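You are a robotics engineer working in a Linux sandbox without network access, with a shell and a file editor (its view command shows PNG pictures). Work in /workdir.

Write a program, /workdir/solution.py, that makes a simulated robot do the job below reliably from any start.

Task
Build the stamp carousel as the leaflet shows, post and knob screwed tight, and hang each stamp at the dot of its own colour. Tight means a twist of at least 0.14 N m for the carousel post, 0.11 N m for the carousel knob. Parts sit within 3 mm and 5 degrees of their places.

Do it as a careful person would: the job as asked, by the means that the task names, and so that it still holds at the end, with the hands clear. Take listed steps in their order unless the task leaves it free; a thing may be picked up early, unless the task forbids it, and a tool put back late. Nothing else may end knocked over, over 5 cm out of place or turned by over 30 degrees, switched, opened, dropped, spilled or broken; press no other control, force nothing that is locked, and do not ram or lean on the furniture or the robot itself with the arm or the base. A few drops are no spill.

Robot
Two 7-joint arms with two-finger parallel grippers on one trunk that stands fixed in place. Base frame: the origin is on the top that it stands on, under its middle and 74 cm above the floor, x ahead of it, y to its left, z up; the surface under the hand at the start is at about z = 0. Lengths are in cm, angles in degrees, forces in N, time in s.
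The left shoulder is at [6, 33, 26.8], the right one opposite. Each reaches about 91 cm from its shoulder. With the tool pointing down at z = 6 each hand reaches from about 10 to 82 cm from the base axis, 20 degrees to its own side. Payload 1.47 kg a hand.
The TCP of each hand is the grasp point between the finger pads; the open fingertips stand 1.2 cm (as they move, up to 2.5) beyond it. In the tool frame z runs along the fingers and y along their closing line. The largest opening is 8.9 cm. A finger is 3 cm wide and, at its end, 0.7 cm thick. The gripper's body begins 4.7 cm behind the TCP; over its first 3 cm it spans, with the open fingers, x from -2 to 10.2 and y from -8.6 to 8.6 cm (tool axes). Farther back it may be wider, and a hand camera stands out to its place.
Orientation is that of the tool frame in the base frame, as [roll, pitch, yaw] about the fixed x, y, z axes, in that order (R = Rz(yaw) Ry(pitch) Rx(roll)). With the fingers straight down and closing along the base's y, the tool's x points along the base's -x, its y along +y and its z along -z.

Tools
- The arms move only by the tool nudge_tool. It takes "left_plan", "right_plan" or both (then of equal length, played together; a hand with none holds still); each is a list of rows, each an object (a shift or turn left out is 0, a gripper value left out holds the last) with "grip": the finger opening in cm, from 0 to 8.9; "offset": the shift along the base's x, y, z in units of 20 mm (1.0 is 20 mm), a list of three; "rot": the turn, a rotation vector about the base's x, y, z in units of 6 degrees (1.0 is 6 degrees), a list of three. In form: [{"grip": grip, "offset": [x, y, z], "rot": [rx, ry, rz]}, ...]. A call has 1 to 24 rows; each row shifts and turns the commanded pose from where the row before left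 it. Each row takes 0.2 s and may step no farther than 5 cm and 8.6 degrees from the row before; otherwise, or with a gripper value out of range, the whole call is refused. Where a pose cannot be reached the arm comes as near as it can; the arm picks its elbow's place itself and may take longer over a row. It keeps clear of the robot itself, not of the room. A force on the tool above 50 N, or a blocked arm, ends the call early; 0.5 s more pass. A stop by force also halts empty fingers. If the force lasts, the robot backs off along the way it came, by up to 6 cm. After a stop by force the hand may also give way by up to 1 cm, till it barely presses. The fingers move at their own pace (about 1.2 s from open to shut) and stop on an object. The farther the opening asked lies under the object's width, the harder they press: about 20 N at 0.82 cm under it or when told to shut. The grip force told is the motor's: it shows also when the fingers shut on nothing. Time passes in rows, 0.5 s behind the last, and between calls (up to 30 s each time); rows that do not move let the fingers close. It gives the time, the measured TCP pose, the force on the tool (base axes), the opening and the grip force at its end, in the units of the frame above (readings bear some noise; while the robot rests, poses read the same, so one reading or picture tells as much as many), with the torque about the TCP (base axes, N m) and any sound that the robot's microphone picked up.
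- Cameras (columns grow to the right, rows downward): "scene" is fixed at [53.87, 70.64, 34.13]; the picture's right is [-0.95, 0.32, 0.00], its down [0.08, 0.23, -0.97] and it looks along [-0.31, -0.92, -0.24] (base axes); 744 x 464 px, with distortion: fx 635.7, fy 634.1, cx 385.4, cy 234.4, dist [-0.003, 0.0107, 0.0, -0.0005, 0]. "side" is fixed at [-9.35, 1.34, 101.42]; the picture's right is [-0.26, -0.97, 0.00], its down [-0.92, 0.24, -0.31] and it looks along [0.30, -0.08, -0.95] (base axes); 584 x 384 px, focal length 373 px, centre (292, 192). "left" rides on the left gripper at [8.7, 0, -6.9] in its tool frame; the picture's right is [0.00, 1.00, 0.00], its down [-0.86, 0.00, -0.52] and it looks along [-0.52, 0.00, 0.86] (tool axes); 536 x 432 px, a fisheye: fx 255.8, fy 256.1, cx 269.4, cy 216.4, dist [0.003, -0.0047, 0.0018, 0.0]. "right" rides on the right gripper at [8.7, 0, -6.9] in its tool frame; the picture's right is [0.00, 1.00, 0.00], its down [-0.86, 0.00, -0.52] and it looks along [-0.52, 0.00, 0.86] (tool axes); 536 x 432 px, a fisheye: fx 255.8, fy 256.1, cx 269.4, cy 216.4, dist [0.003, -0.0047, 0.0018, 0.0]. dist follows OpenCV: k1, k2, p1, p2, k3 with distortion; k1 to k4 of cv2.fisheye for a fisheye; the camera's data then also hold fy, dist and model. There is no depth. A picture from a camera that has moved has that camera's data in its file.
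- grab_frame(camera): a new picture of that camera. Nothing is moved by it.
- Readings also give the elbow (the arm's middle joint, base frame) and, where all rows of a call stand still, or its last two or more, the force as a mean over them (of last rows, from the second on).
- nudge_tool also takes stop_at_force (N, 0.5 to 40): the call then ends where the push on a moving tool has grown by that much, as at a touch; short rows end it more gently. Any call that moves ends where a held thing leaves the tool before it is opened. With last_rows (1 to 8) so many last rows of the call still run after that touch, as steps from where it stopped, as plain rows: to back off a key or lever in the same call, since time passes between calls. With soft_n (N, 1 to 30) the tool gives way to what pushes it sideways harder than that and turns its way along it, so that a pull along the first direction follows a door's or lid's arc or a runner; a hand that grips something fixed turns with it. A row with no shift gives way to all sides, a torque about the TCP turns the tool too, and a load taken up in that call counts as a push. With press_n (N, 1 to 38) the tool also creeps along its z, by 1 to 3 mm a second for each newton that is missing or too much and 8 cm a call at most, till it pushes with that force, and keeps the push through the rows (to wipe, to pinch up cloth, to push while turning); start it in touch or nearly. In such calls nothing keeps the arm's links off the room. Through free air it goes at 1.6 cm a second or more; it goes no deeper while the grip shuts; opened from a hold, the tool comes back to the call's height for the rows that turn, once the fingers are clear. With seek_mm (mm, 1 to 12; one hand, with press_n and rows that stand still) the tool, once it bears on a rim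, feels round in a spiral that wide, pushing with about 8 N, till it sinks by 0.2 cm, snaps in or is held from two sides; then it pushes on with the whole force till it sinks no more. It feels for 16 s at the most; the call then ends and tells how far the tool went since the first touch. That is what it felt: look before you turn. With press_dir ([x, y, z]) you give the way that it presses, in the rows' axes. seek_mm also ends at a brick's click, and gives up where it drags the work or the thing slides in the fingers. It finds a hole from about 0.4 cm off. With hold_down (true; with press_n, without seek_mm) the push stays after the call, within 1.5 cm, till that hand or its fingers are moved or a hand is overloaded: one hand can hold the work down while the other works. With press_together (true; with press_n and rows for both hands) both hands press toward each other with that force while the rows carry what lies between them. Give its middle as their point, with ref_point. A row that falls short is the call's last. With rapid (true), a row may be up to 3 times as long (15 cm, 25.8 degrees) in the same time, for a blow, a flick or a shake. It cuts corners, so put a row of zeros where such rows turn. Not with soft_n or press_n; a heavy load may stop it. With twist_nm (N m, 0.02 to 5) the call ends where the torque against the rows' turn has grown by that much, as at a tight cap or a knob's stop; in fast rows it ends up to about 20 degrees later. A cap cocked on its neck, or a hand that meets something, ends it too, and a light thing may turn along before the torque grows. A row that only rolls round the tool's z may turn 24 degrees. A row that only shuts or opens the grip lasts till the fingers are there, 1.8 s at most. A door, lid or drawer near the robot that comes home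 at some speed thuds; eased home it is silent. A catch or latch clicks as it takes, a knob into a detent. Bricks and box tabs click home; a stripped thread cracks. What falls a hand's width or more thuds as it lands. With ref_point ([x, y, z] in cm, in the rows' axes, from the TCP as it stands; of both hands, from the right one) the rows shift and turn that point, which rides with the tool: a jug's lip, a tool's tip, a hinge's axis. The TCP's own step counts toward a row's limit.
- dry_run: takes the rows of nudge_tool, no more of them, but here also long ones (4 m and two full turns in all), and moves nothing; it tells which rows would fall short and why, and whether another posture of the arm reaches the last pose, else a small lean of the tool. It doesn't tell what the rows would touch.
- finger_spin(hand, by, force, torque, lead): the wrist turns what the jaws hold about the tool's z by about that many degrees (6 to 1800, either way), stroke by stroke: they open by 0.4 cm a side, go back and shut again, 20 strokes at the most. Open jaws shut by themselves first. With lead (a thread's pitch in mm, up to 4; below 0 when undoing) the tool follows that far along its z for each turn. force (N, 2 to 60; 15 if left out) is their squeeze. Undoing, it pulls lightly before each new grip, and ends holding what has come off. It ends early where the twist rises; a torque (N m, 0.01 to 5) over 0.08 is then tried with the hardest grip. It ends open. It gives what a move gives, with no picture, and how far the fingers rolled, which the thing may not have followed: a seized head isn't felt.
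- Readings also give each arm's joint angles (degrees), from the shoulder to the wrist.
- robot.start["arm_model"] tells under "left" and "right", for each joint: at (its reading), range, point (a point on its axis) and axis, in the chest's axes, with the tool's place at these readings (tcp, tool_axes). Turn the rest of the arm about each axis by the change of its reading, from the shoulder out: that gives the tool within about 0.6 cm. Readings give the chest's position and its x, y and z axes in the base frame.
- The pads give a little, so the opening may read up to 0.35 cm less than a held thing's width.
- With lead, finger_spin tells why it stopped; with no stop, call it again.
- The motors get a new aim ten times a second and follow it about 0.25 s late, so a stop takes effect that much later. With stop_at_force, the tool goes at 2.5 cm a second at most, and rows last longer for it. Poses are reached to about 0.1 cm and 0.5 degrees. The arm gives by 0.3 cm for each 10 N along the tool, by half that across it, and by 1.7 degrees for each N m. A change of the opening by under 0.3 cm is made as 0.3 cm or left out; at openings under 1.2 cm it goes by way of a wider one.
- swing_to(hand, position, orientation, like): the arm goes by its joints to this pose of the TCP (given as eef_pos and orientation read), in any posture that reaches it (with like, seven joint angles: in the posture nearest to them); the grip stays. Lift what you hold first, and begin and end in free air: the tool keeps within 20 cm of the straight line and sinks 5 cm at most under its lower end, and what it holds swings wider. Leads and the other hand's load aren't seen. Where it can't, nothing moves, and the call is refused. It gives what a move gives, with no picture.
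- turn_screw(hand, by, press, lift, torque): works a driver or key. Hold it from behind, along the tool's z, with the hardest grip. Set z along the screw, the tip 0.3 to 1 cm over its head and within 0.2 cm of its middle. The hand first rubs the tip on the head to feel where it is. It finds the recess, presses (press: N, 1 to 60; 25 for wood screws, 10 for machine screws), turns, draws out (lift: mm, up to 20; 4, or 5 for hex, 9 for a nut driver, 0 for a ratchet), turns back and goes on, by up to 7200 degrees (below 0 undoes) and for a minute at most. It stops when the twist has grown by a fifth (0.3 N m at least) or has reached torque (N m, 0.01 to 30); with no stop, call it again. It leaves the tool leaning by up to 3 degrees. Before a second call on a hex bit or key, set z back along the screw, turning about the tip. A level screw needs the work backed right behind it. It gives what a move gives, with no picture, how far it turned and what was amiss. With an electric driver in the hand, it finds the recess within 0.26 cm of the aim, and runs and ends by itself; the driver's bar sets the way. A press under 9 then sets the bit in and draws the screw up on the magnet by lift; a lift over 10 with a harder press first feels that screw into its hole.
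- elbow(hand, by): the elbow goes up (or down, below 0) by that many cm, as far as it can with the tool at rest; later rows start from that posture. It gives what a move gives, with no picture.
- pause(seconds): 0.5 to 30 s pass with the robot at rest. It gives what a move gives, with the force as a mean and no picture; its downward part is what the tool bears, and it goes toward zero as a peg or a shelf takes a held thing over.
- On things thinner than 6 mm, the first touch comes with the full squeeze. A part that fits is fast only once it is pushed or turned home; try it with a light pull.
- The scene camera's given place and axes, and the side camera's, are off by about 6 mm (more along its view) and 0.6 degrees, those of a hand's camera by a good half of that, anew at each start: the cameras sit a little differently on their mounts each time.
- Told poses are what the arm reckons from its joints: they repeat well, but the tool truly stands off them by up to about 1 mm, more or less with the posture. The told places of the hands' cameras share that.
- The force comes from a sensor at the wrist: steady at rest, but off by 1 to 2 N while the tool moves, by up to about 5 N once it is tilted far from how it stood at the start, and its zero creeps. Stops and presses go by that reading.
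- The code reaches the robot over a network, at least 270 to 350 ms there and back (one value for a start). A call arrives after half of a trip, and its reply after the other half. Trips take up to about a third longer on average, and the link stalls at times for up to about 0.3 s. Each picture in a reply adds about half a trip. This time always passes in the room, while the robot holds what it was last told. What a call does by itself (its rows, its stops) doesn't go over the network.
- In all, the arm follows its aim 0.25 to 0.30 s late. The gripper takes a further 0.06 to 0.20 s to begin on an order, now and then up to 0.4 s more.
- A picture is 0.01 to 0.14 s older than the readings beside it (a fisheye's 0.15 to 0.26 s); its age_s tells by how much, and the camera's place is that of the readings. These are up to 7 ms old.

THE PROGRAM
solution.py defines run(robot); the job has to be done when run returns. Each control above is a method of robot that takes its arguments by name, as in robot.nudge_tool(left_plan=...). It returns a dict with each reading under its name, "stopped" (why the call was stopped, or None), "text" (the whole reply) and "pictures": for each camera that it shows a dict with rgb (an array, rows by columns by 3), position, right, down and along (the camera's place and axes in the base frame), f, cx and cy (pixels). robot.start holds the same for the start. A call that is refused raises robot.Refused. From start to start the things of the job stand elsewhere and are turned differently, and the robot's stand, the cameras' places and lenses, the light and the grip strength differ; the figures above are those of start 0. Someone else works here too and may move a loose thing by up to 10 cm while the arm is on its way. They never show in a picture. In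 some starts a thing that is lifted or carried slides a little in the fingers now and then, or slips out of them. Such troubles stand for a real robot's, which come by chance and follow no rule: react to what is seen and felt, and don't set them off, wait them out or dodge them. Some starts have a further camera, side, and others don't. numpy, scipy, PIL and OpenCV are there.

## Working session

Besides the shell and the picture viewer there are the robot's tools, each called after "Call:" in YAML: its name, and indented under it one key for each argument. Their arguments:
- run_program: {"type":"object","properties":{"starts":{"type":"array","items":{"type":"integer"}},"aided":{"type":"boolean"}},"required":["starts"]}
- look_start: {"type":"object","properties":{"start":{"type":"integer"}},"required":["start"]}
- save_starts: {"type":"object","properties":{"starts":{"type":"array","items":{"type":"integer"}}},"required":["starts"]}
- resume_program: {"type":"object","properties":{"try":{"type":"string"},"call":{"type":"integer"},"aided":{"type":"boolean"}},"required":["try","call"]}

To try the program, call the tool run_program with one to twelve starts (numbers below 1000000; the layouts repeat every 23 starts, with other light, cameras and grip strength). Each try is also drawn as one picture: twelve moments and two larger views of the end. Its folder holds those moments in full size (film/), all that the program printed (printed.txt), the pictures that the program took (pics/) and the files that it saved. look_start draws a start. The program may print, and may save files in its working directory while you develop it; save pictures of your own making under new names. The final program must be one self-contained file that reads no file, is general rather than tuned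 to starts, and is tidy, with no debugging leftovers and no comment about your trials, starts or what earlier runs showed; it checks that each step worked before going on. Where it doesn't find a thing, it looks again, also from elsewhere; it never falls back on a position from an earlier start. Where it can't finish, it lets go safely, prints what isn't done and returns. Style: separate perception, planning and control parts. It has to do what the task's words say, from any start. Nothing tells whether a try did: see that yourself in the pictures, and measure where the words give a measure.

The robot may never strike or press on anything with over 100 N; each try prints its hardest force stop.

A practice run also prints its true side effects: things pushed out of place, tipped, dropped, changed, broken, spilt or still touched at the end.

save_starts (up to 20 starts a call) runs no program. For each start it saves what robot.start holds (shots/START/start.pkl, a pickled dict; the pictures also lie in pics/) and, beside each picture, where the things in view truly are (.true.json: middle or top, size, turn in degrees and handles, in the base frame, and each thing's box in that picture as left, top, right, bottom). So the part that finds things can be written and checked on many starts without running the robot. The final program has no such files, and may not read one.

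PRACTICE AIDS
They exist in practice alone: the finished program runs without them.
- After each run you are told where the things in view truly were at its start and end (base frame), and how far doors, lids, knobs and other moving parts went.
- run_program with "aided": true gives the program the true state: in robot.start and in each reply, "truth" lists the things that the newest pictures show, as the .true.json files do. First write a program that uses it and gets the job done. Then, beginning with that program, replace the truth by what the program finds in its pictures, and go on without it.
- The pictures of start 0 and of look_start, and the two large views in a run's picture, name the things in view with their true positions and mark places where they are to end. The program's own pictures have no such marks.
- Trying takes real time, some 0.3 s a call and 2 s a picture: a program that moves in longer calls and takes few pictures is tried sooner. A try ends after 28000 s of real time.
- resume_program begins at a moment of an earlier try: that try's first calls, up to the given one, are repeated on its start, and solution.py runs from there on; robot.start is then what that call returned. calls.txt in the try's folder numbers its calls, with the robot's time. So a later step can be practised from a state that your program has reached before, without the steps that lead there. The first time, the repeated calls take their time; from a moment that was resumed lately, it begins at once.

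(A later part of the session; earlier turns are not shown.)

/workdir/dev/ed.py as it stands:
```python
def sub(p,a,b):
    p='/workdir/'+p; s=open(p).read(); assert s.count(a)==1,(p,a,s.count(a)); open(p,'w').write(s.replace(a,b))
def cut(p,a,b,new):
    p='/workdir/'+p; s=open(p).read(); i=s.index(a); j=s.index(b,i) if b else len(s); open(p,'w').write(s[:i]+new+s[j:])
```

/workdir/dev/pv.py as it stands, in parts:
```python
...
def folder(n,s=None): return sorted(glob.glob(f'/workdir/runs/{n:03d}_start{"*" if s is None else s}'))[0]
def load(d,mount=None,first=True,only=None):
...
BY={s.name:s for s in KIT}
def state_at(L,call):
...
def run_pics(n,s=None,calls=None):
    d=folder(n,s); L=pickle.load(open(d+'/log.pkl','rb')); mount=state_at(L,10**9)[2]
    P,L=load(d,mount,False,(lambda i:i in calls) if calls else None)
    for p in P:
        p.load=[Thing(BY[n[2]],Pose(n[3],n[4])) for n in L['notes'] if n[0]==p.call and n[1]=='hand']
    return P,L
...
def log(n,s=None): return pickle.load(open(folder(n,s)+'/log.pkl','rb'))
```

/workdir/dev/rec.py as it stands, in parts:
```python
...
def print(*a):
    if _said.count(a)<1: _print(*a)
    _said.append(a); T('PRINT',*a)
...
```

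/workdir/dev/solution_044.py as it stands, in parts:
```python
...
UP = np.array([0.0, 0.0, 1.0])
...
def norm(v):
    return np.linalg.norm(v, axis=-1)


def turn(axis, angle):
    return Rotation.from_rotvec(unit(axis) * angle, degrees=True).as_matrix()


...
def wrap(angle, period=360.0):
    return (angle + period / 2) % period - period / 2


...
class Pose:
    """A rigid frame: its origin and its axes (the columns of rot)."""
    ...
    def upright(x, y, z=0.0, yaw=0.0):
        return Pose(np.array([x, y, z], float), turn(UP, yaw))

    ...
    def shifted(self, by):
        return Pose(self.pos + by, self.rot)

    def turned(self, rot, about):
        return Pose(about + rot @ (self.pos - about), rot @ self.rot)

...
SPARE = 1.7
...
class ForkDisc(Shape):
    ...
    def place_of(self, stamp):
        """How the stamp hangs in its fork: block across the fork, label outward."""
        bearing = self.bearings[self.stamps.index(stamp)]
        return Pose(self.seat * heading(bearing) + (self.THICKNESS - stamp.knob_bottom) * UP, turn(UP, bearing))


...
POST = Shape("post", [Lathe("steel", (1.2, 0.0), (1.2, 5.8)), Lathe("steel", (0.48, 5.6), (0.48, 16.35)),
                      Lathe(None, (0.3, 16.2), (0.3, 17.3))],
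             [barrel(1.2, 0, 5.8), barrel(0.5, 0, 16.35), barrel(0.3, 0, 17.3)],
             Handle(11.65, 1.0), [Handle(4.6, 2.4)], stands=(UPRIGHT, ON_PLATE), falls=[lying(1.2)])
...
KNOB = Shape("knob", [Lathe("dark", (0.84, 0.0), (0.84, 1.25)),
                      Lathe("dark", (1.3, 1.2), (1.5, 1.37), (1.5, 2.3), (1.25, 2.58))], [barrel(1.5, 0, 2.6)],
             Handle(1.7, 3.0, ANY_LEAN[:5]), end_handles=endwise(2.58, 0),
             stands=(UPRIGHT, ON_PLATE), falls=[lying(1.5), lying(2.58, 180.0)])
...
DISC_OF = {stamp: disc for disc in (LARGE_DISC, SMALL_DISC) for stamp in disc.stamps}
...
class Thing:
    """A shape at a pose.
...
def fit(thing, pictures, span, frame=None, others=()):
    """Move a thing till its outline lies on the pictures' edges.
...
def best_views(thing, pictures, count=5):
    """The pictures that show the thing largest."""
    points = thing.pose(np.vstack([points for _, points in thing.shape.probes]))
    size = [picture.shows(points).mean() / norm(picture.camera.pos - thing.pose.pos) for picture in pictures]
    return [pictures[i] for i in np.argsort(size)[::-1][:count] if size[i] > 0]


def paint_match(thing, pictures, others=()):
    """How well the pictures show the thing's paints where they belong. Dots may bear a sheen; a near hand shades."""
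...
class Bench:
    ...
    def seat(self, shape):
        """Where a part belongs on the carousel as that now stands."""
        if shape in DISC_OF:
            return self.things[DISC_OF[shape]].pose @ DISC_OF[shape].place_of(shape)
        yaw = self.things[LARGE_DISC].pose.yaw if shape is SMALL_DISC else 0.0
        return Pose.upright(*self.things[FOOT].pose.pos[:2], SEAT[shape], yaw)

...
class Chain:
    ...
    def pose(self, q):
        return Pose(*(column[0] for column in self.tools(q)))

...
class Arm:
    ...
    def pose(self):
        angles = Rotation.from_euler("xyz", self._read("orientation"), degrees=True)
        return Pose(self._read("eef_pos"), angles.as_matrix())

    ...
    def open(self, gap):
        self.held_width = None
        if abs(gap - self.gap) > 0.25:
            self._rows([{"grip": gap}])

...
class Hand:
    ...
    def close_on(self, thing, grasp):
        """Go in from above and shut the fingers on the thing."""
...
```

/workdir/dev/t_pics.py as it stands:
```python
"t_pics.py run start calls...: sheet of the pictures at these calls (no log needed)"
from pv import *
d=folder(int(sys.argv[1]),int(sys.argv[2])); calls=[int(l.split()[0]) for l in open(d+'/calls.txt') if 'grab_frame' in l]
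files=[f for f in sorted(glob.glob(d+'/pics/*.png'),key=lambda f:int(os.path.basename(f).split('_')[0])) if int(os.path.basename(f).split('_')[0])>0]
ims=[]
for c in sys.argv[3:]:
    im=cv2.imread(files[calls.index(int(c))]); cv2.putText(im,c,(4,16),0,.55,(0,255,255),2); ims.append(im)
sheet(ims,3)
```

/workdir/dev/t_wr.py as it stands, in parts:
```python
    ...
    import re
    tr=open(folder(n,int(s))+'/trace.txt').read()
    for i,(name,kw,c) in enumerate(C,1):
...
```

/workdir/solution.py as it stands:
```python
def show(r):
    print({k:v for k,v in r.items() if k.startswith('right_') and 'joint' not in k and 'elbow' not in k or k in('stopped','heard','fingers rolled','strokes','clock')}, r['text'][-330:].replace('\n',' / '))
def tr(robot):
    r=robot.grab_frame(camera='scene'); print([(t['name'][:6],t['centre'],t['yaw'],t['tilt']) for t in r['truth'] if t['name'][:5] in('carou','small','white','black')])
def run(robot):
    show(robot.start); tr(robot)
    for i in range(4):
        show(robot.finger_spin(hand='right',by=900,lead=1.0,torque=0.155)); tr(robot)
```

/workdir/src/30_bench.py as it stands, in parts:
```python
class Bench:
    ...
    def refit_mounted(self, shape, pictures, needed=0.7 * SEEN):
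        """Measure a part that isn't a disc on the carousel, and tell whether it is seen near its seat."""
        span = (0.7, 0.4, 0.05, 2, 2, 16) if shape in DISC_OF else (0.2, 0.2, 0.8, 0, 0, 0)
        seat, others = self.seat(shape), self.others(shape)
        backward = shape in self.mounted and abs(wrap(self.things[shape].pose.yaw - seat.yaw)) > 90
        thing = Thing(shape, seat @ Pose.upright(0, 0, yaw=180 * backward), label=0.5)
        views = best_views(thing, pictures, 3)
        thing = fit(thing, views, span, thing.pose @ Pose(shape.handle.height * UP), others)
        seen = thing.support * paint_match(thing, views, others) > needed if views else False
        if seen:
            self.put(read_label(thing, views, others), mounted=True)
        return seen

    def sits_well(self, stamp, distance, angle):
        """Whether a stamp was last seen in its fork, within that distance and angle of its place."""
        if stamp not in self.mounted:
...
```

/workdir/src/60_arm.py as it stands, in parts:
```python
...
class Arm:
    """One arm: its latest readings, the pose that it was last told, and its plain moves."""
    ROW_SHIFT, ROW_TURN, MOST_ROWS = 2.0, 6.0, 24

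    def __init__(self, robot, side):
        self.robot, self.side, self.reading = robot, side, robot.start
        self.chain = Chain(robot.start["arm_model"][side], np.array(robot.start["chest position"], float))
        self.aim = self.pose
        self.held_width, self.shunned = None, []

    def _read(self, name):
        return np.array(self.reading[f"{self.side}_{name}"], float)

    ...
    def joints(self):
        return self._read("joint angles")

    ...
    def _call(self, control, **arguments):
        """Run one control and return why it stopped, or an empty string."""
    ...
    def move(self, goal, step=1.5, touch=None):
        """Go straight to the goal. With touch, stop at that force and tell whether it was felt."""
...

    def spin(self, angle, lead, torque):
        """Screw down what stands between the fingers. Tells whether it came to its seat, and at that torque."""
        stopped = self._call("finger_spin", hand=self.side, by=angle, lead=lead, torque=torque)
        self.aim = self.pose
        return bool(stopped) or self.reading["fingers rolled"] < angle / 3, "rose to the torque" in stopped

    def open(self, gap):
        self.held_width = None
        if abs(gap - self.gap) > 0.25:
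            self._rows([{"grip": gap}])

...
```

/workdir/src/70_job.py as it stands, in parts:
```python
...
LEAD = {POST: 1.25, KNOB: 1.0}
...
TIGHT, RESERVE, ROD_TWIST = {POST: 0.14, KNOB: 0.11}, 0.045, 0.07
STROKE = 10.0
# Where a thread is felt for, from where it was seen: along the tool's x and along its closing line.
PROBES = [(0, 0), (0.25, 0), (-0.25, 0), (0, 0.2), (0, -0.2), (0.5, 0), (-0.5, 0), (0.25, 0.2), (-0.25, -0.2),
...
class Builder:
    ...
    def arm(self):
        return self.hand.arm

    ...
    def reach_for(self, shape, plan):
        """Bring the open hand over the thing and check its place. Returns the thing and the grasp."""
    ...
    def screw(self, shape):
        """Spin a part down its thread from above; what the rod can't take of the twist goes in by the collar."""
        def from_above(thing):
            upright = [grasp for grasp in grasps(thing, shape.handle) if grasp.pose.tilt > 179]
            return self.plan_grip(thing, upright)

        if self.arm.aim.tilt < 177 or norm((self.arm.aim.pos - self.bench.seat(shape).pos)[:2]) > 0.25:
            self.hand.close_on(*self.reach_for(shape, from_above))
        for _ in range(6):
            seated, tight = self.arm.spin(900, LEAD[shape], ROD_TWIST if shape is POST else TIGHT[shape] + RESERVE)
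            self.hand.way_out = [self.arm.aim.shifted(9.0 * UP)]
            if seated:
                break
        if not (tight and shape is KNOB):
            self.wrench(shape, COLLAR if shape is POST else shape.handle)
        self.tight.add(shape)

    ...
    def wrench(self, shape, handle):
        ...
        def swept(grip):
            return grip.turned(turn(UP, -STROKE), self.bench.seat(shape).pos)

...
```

```bash
cd /workdir && cp dev/solution_044.py solution.py && python3 - <<'EOF'
import re
for l in open('runs/045_start89/printed.txt'):
    if l.startswith('{'):
        print([m for m in re.findall(r"'(?:stopped|clock|right_eef_pos|right_orientation|fingers rolled|strokes)': (\[.*?\]|[^,}]*)",l)],re.findall(r'right_joint angles: (\[.*?\])',l),re.findall(r'right_elbow: (\[.*?\])',l))
EOF
cat runs/045_start89/calls.txt | tail -10
cd dev && cat > t_spin.py <<'EOF'
from pv import *
for n in map(int,sys.argv[1:]):
  for d in sorted(glob.glob('/workdir/runs/%03d_start*'%n)):
    C=pickle.load(open(d+'/log.pkl','rb'))['calls']; line=''
    for i,(name,kw,c) in enumerate(C):
        if name=='finger_spin':
            p=C[i-1][2]
            if C[i-1][0]!='finger_spin':
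                line+='\n%s %s r%.0f yaw%.0f q%s |'%(d[-2:],'post' if kw['lead']>1.1 else 'knob',norm(np.array(p['right_eef_pos'][:2])-(6,-33)),p['right_orientation'][2],np.round(p['right_joint angles']).astype(int).tolist()); e0=np.array(p['right_elbow'])
            line+=' y%.0f q7 %.0f el%.0f;'%(c['right_orientation'][2],c['right_joint angles'][6],norm(c['right_elbow']-e0))
    print(line,end='')
EOF
python3 t_spin.py 43 42
```

```text
['None', '1186.6', '[33.69, -29.19, 21.8]', '[179.9, 0.0, -55.0]'] ['[54.3, -49.9, -38.1, 150.2, -29.2, 75.0, 90.8]'] ['[-2.9, -50.88, 48.8]']
['None', '1247.0', '[33.67, -29.3, 21.55]', '[180.0, 1.0, 145.2]', '701.0', '5'] ['[-63.2, -72.0, 50.7, 148.3, 47.5, 92.0, 175.7]'] ['[-2.5, -7.2, 39.01]']
['None', '1331.8', '[33.66, -29.34, 21.35]', '[179.2, 0.7, 64.9]', '621.0', '5'] ['[6.3, -38.8, 1.8, 152.9, 0.1, 65.5, -57.3]'] ['[-8.2, -34.41, 52.9]']
['None', '1401.8', '[33.7, -29.3, 20.95]', '[-179.5, 1.0, 145.0]', '820.0', '5'] ['[-64.1, -73.2, 52.0, 148.6, 48.7, 92.4, 175.1]'] ['[-2.11, -6.79, 38.4]']
["'the twist at the wrist rose to the torque asked for'", '1432.2', '[33.69, -29.32, 20.98]', '[179.5, -1.0, -65.1]', '21.0', '2'] ['[-24.0, -43.2, 28.2, 152.3, 19.1, 68.5, 55.2]'] ['[-8.2, -23.91, 51.31]']
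529 1186.6 s nudge_tool
530 1186.9 s grab_frame
531 1247.0 s finger_spin
532 1247.2 s grab_frame
533 1331.8 s finger_spin
534 1332.1 s grab_frame
535 1401.8 s finger_spin
536 1402.1 s grab_frame
537 1432.2 s finger_spin
538 1432.5 s grab_frame

73 post r33 yaw165 q[54, -27, -33, 151, -18, 53, -130] | y-16 q7 32 el9; y-4 q7 19 el10;
73 knob r33 yaw-120 q[-37, -44, 48, 141, 32, 74, 112] | y-120 q7 114 el2; y-121 q7 113 el1; y-64 q7 64 el6;
74 post r37 yaw180 q[15, -14, 22, 143, 7, 50, -148] | y-0 q7 31 el1; y-30 q7 58 el2;
74 post r37 yaw-30 q[24, -13, 14, 144, 4, 49, 65] | y80 q7 -48 el1;
74 knob r37 yaw95 q[13, -20, 23, 137, 9, 62, -65] | y-86 q7 109 el5; y-86 q7 113 el2; y-40 q7 70 el1;
75 post r35 yaw-70 q[31, -20, 24, 147, 10, 52, 117] | y-70 q7 110 el3; y-9 q7 53 el1;
75 knob r35 yaw-25 q[13, -31, 37, 140, 20, 66, 64] | y-25 q7 66 el1; y-26 q7 66 el1; y25 q7 21 el4;
76 post r27 yaw-165 q[-36, -58, 50, 158, 43, 73, 146] | y-165 q7 155 el7; y-97 q7 98 el14;
76 knob r26 yaw65 q[-25, -52, 35, 152, 28, 76, -74] | y65 q7 -49 el16; y-116 q7 111 el3; y-70 q7 73 el8;
77 post r35 yaw-180 q[32, -18, 7, 148, 3, 50, -144] | y-0 q7 31 el3; y12 q7 19 el3;
77 knob r35 yaw-30 q[-32, -48, 57, 137, 40, 78, 34] | y-30 q7 55 el15; y-31 q7 59 el16; y16 q7 16 el18;
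78 post r35 yaw140 q[-31, -46, 66, 143, 46, 67, -135] | y139 q7 -102 el19; y28 q7 6 el17;
78 knob r35 yaw-40 q[35, -22, 6, 140, 2, 62, 80] | y-41 q7 70 el6; y-41 q7 69 el7; y21 q7 13 el3;
79 post r36 yaw-55 q[-22, -46, 68, 142, 46, 68, 71] | y-55 q7 92 el14; y-0 q7 43 el17;
79 knob r36 yaw100 q[16, -26, 33, 139, 15, 64, -61] | y-80 q7 112 el5; y-81 q7 116 el3; y-19 q7 60 el1;
80 post r23 yaw-85 q[38, -59, -37, 165, -33, 71, 114] | y-85 q7 75 el23; y33 q7 -27 el15; y20 q7 -17 el16;
80 knob r23 yaw55 q[24, -55, -19, 158, -16, 76, -38] | y-126 q7 107 el21; y-126 q7 107 el22; y-94 q7 81 el18;
81 post r31 yaw120 q[-30, -51, 58, 151, 45, 69, -124] | y120 q7 -91 el20; y-20 q7 41 el16;
81 knob r31 yaw-20 q[2, -36, 27, 147, 16, 66, 38] | y-20 q7 43 el3; y-21 q7 43 el2; y11 q7 14 el5;
82 post r33 yaw165 q[25, -22, 11, 150, 5, 51, -134] | y-16 q7 40 el3; y-3 q7 30 el2;
82 knob r33 yaw-65 q[5, -29, 28, 143, 15, 64, 88] | y-66 q7 88 el0; y-66 q7 89 el1; y-59 q7 82 el1;
63 post r35 yaw165 q[35, -18, -6, 148, -2, 50, -134] | y-16 q7 39 el4; y-0 q7 23 el4;
63 knob r35 yaw-80 q[-35, -43, 54, 139, 35, 73, 78] | y-80 q7 94 el10; y-81 q7 96 el11; y-21 q7 41 el14;
64 post r39 yaw125 q[-9, -18, 58, 139, 20, 52, -89] | y-55 q7 96 el2; y-9 q7 53 el4;
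64 knob r39 yaw5 q[-19, -34, 61, 131, 31, 70, 21] | y5 q7 37 el9; y5 q7 39 el11; y4 q7 41 el11;
65 post r27 yaw-165 q[72, -57, -51, 158, -42, 72, -141] | y14 q7 3 el22; y-104 q7 105 el30;
65 knob r27 yaw140 q[64, -54, -37, 151, -30, 78, -93] | y-40 q7 51 el22; y-41 q7 49 el23; y9 q7 6 el19;
66 post r28 yaw80 q[-43, -50, 48, 157, 39, 67, -105] | y80 q7 -68 el22; y-27 q7 29 el16;
66 knob r28 yaw-20 q[57, -52, -40, 150, -31, 76, 58] | y140 q7 176 el49; y-16 q7 21 el20; y66 q7 -61 el20; y-148 q7 88 el56;
67 post r32 yaw-160 q[-84, -53, 62, 148, 48, 72, 105] | y-160 q7 131 el17; y-85 q7 59 el20;
67 knob r32 yaw85 q[33, -39, -41, 143, -26, 70, -77] | y-96 q7 67 el21; y-96 q7 61 el25; y-46 q7 16 el21;
68 post r35 yaw180 q[24, -18, 21, 146, 8, 50, -142] | y-0 q7 35 el2; y7 q7 30 el1;
68 knob r36 yaw-10 q[-23, -44, 56, 137, 36, 75, 23] | y-10 q7 41 el12; y-10 q7 43 el13; y35 q7 1 el15;
69 post r36 yaw95 q[-42, -46, 68, 142, 46, 67, -98] | y14 q7 5 el15; y-21 q7 45 el18;
69 knob r36 yaw-65 q[17, -22, 15, 138, 6, 63, 93] | y-66 q7 87 el4; y-65 q7 87 el4; y-45 q7 69 el3;
70 post r39 yaw-35 q[-31, -42, 73, 137, 44, 66, 50] | y-36 q7 74 el15; y33 q7 10 el17;
70 knob r39 yaw-25 q[-28, -45, 64, 131, 40, 76, 41] | y-26 q7 63 el14; y-26 q7 67 el16; y28 q7 15 el17;
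71 post r39 yaw-180 q[31, -10, 16, 139, 4, 50, -136] | y-0 q7 42 el1; y-4 q7 41 el4;
71 knob r39 yaw-75 q[-26, -35, 62, 130, 32, 71, 96] | y-75 q7 109 el8; y-76 q7 109 el9; y-42 q7 78 el10;
72 post r29 yaw-120 q[14, -32, 3, 158, 2, 54, 134] | y-120 q7 120 el8; y-70 q7 75 el5;
72 knob r29 yaw90 q[-38, -53, 44, 148, 34, 78, -106] | y90 q7 -70 el22; y-91 q7 92 el12; y-61 q7 67 el14;
```

```bash
cd /workdir && cat > solution.py <<'EOF'
import numpy as np
def show(tag,r):
    print(tag,r['clock'],r['right_eef_pos'],r['right_orientation'],np.round(r['right_joint angles']).astype(int)[[0,2,6]],r['right_finger_gap'],r.get('fingers rolled',''),r.get('strokes',''),(r.get('stopped') or '')[-30:],r.get('heard') or '')
def roll(robot,deg):
    n=max(1,int(np.ceil(abs(deg)/20)))
    return robot.nudge_tool(right_plan=[{'rot':[0,0,deg/n/6]}]*n)
def run(robot):
    r=robot.nudge_tool(right_plan=[{'grip':4.6}])
    r=roll(robot,130); show('start',r); y0=r['right_orientation'][2]
    for i in range(20):
        r=robot.finger_spin(hand='right',by=140,lead=1.0,torque=0.155); show('spin',r)
        if r['stopped']: break
        r=roll(robot,(y0-r['right_orientation'][2]+90)%360-90)
        if i<2: show('back',r)
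EOF
```

```text
(no output)
```

Call:
resume_program:
  try: "044_start89"
  call: 529
  aided: true

```text
start 89: the program ran to its end; ended at 1372 s after 33 calls; force stops 0; side effects: none; picture: runs/046_start89/film.png
truly, at the start (base frame, cm): carousel foot middle [33.7, -29.3, 1.4], turned -82.0 degrees; spacer tube middle [44.8, -27.9, 3.1], turned 72.0 degrees; large fork disc middle [41.1, -10.6, 1.1], turned -81.0 degrees; black knob stamp middle [28.0, -10.2, 3.4], turned -136.0 degrees; yellow knob stamp middle [10.4, -5.8, 3.4], turned 105.0 degrees; blue knob stamp middle [29.5, -41.7, 3.4], turned 170.0 degrees; orange knob stamp middle [19.9, -26.4, 3.4], turned 10.0 degrees; white knob stamp middle [19.9, -59.2, 3.4], turned 35.0 degrees; green knob stamp middle [30.6, -55.6, 3.4], turned 147.0 degrees; purple knob stamp middle [15.0, -47.8, 3.4], turned -72.0 degrees; red knob stamp middle [16.3, -5.3, 3.4], turned -3.0 degrees; small fork disc middle [46.6, -51.6, 1.1], turned -121.0 degrees; pink knob stamp middle [23.0, -42.6, 3.1], turned -119.0 degrees; teal knob stamp middle [27.2, -20.1, 3.1], turned -53.0 degrees; brown knob stamp middle [34.2, -61.3, 3.1], turned 4.0 degrees; grey knob stamp middle [4.4, -20.6, 3.1], turned 69.0 degrees
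truly, at the end (base frame, cm): carousel foot middle [33.6, -29.2, 1.4], turned -84.0 degrees; spacer tube middle [33.7, -29.2, 12.9], turned -14.0 degrees; large fork disc middle [33.6, -29.2, 8.7], turned -102.0 degrees; black knob stamp middle [27.3, -27.7, 6.7], turned -102.0 degrees; yellow knob stamp middle [28.2, -32.7, 6.7], turned -57.0 degrees; blue knob stamp middle [32.4, -35.5, 6.7], turned -11.0 degrees; orange knob stamp middle [37.2, -34.6, 6.7], turned 32.0 degrees; white knob stamp middle [40.1, -30.6, 6.7], turned 78.0 degrees; green knob stamp middle [39.1, -25.6, 6.7], turned 124.0 degrees; purple knob stamp middle [35.0, -22.9, 6.7], turned 169.0 degrees; red knob stamp middle [30.1, -23.8, 6.7], turned -147.0 degrees; small fork disc middle [33.7, -29.2, 17.1], turned -102.0 degrees; pink knob stamp middle [23.0, -42.6, 3.1], turned -119.0 degrees; teal knob stamp middle [24.0, -3.2, 3.1], turned -46.0 degrees; brown knob stamp middle [34.2, -61.3, 3.1], turned 4.0 degrees; grey knob stamp middle [4.4, -20.6, 3.1], turned 69.0 degrees
start 1190.3 [33.69, -29.18, 21.77] [-179.8, 0.2, 75.2] [ 82 -51 -19] 4.59    
spin 1199.0 [33.75, -29.33, 21.73] [-179.9, 0.2, -65.0] [ 20 -11  79] 4.39 140.0 2  
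back 1201.5 [33.71, -29.34, 21.74] [-179.9, -0.2, 75.3] [ 53 -38 -40] 4.39    
spin 1210.3 [33.71, -29.2, 21.68] [-179.8, 0.0, -64.8] [ 4  3 70] 4.39 140.0 2  
back 1212.5 [33.77, -29.23, 21.77] [-179.9, -0.1, 75.5] [ 36 -24 -52] 4.39    
spin 1221.3 [33.71, -29.3, 21.65] [-179.9, 0.0, -64.9] [-4 10 66] 4.39 140.0 2  
spin 1232.5 [33.72, -29.23, 21.61] [-179.9, -0.1, -64.8] [-8 14 63] 4.39 140.0 2  
spin 1243.6 [33.72, -29.27, 21.6] [179.9, 0.1, -64.8] [-10  16  62] 4.39 140.0 2  
spin 1254.6 [33.7, -29.25, 21.56] [-180.0, 0.0, -64.7] [-11  16  62] 4.39 140.0 2  
spin 1265.6 [33.71, -29.27, 21.51] [-179.9, -0.1, -64.9] [-11  16  62] 4.39 140.0 2  
spin 1276.9 [33.69, -29.23, 21.43] [-179.9, 0.0, -64.8] [-11  16  62] 4.39 140.0 2  
spin 1287.9 [33.7, -29.24, 21.4] [-179.8, 0.1, -64.5] [-11  16  62] 4.39 140.0 2  
spin 1299.0 [33.7, -29.25, 21.46] [-179.8, 0.0, -65.1] [-11  16  62] 4.39 140.0 2  
spin 1310.5 [33.7, -29.27, 21.39] [180.0, -0.1, -64.8] [-11  16  62] 4.39 140.0 2  
spin 1321.3 [33.7, -29.27, 21.35] [-179.9, 0.0, -64.8] [-11  16  62] 4.39 140.0 2  
spin 1332.3 [33.71, -29.25, 21.29] [-179.9, -0.1, -64.7] [-11  16  62] 4.39 140.0 2  
spin 1343.3 [33.71, -29.26, 21.26] [-179.9, 0.0, -64.9] [-11  16  62] 4.39 140.0 2  
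spin 1354.6 [33.71, -29.2, 21.28] [180.0, 0.1, -64.8] [-11  16  62] 4.39 140.0 2  
spin 1372.0 [33.65, -29.22, 21.25] [-180.0, 0.0, -7.0] [ 2  5 12] 4.39 63.0 3 t rose to the torque asked for
```

```bash
cd /workdir && cp dev/solution_044.py solution.py && cd dev && cat > t_yaw.py <<'EOF'
from pv import *
import re
R=[]
for n,s in [(43,s) for s in map(int,sys.argv[1:])]:
    tr=open(folder(n,s)+'/trace.txt').read(); L=log(n,s)
    ev={}
    for m in re.finditer(r'\[(\d+)\] mounted (\w+ stamp) True',tr): ev.setdefault(int(m.group(1)),[]).append(m.group(2))
    shots=[i for i,c in enumerate(L['calls'],1) if c[0]=='grab_frame']
    use={c:[i for i in shots if i<=c][-(6 if len(v)>1 else 1):] for c,v in ev.items()}
    P,L=run_pics(n,s,{i for v in use.values() for i in v})
    for c,names in ev.items():
        things,_,_,_=state_at(L,c); pics=[p for p in P if p.call in use[c]]
        for nm in names:
            sh=BY[nm]; others=[t for k,t in things.items() if k is not sh]; D=DISC_OF[sh]; seat=things[D].pose@D.place_of(sh)
            views=best_views(Thing(sh,seat),pics,3); sup=[]; yw=[]
            for a in (0,-30,30,-60,60,90):
                t=Thing(sh,seat@Pose.upright(0,0,yaw=a))
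                t=fit(t,views,(0.7,0.4,0.05,2,2,16),t.pose@Pose(sh.handle.height*UP),others); sup.append(t.support); yw.append(wrap(t.pose.yaw-seat.yaw))
            sup=np.array(sup); R.append((s,c,len(pics),list(DISC_OF).index(sh),sup[0],sup[0]-sup[1:].max(),sup[0]-np.median(sup[1:]),yw[1+sup[1:].argmax()]))
R=np.array(R)
for k in (1,6):
    r=R[R[:,2]==k]; print(k,len(r),'sup',np.percentile(r[:,4],[0,5,50]),'lead over best wrong',np.percentile(r[:,5],[0,2,10,25,50]),'over median',np.percentile(r[:,6],[0,2,10,25,50]))
print(R[R[:,5]<0.0])
EOF
(OMP_NUM_THREADS=1 python3 t_yaw.py 73 74 75 > /tmp/y1.txt &  time OMP_NUM_THREADS=1 python3 t_yaw.py 77 80 81 > /tmp/y2.txt; wait); cat /tmp/y1.txt /tmp/y2.txt
```

```text
1 42 sup [0.53 0.55 0.68] lead over best wrong [-0.08 -0.02  0.01  0.03  0.1 ] over median [0.   0.02 0.11 0.19 0.27]
6 84 sup [0.54 0.57 0.63] lead over best wrong [-0.01 -0.    0.    0.01  0.07] over median [0.19 0.21 0.24 0.27 0.3 ]
[[ 73.   242.     1.     1.     0.71  -0.08   0.12  90.01]
 [ 73.   436.     1.     8.     0.61  -0.01   0.03   9.12]
 [ 73.   530.     6.    10.     0.59  -0.     0.26  -3.28]
 [ 74.   559.     6.     6.     0.66  -0.01   0.31   3.52]
 [ 74.   689.     6.     2.     0.61  -0.01   0.35   0.51]
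 [ 75.   358.     6.     4.     0.61  -0.     0.3    1.61]
 [ 75.   543.     1.     9.     0.8   -0.01   0.   -30.01]]
1 44 sup [0.59 0.6  0.7 ] lead over best wrong [-0.03 -0.02  0.01  0.03  0.19] over median [-0.02  0.    0.04  0.18  0.29]
6 96 sup [0.52 0.55 0.63] lead over best wrong [-0.01 -0.    0.01  0.04  0.11] over median [0.15 0.21 0.24 0.26 0.29]
[[ 77.   540.     1.     8.     0.7   -0.02   0.03  60.47]
 [ 80.   602.     6.     3.     0.67  -0.     0.32   0.31]
 [ 81.   509.     1.     8.     0.67  -0.03  -0.02  89.97]
 [ 81.   613.     6.     9.     0.64  -0.01   0.28   4.02]
 [ 81.   627.     1.    10.     0.75  -0.02   0.01  89.99]
 [ 81.   651.     6.    11.     0.7   -0.     0.33  -0.23]]
real	1m3.363s
user	1m58.327s
sys	0m0.511s
```

```bash
cd /workdir/dev && cat > e.py <<'EOF'
from ed import *
cut('src/60_arm.py','    def spin(self','    def open(self','''    def spin(self, lead, torque):
        """Wind the open, upright hand back and screw down what stands between its fingers by one stroke.

        The stroke keeps to the middle of the wrist's range, so that the rest of the arm stays calm.
        Tells whether the part came to its seat, and whether at that torque.
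        """
        halfway = turn(UP, (self.joints[6] + self.SPIN / 2) / 2)
        for _ in range(2):
            self.move(self.aim.turned(halfway, self.aim.pos))
        stopped = self._call("finger_spin", hand=self.side, by=self.SPIN, lead=lead, torque=torque)
        self.aim = self.pose
        return bool(stopped) or self.reading["fingers rolled"] < self.SPIN / 7, "rose to the torque" in stopped

''')
sub('src/60_arm.py','''    ROW_SHIFT, ROW_TURN, MOST_ROWS = 2.0, 6.0, 24
''','''    ROW_SHIFT, ROW_TURN, MOST_ROWS = 2.0, 6.0, 24
    SPIN = 140
''')
cut('src/70_job.py','        if self.arm.aim.tilt < 177','        if not (tight and shape is KNOB)','''        centred = self.arm.aim.tilt > 177 and norm((self.arm.aim.pos - self.bench.seat(shape).pos)[:2]) < 0.25
        if self.stale or not (centred and self.hand.way_out):
            self.hand.close_on(*self.reach_for(shape, from_above))
            self.arm.open(shape.handle.width + SPARE)
        for _ in range(MOST_SPINS):
            seated, tight = self.arm.spin(LEAD[shape], ROD_TWIST if shape is POST else TIGHT[shape] + RESERVE)
            self.hand.way_out = [self.arm.aim.shifted(9.0 * UP)]
            if seated:
                break
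''')
sub('src/70_job.py','STROKE = 10.0\n','MOST_SPINS, WRENCH_STROKE = 30, 10.0\n')
sub('src/70_job.py','turn(UP, -STROKE)','turn(UP, -WRENCH_STROKE)')
cut('src/30_bench.py','''        """Measure a part that isn't a disc on''','        seen = thing.support * paint_match(thing, views','''        """Measure a part that isn't a disc on the carousel, and tell whether it is seen near its seat.

        Only pictures from several sides can show that a stamp has spun far round in its fork.
        """
        span = (0.7, 0.4, 0.05, 2, 2, 16) if shape in DISC_OF else (0.2, 0.2, 0.8, 0, 0, 0)
        spins = (0, -30, 30, -60, 60, 90) if shape in DISC_OF and len(pictures) > 2 else (0,)
        seat, others = self.seat(shape), self.others(shape)
        backward = shape in self.mounted and abs(wrap(self.things[shape].pose.yaw - seat.yaw)) > 90
        guesses = [Thing(shape, seat @ Pose.upright(0, 0, yaw=180 * backward + spin), label=0.5 - abs(spin) / 180)
                   for spin in spins]
        views = best_views(guesses[0], pictures, 3)
        fits = [fit(guess, views, span, guess.pose @ Pose(shape.handle.height * UP), others) for guess in guesses]
        thing = max(fits, key=lambda other: other.support + 0.06 * (other is fits[0]))
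''')
EOF
python3 e.py && cd .. && python3 dev/build.py && python3 dev/lint.py; awk 'length>120' solution.py | wc -l; python3 dev/build.py dev/rec.py
sed -n '/def screw/,/self.tight.add/p' src/70_job.py
```

```text
2577 lines
UNUSED def run
0
2661 lines
    def screw(self, shape):
        """Spin a part down its thread from above; what the rod can't take of the twist goes in by the collar."""
        def from_above(thing):
            upright = [grasp for grasp in grasps(thing, shape.handle) if grasp.pose.tilt > 179]
            return self.plan_grip(thing, upright)

        centred = self.arm.aim.tilt > 177 and norm((self.arm.aim.pos - self.bench.seat(shape).pos)[:2]) < 0.25
        if self.stale or not (centred and self.hand.way_out):
            self.hand.close_on(*self.reach_for(shape, from_above))
            self.arm.open(shape.handle.width + SPARE)
        for _ in range(MOST_SPINS):
            seated, tight = self.arm.spin(LEAD[shape], ROD_TWIST if shape is POST else TIGHT[shape] + RESERVE)
            self.hand.way_out = [self.arm.aim.shifted(9.0 * UP)]
            if seated:
                break
        if not (tight and shape is KNOB):
            self.wrench(shape, COLLAR if shape is POST else shape.handle)
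        self.tight.add(shape)
```

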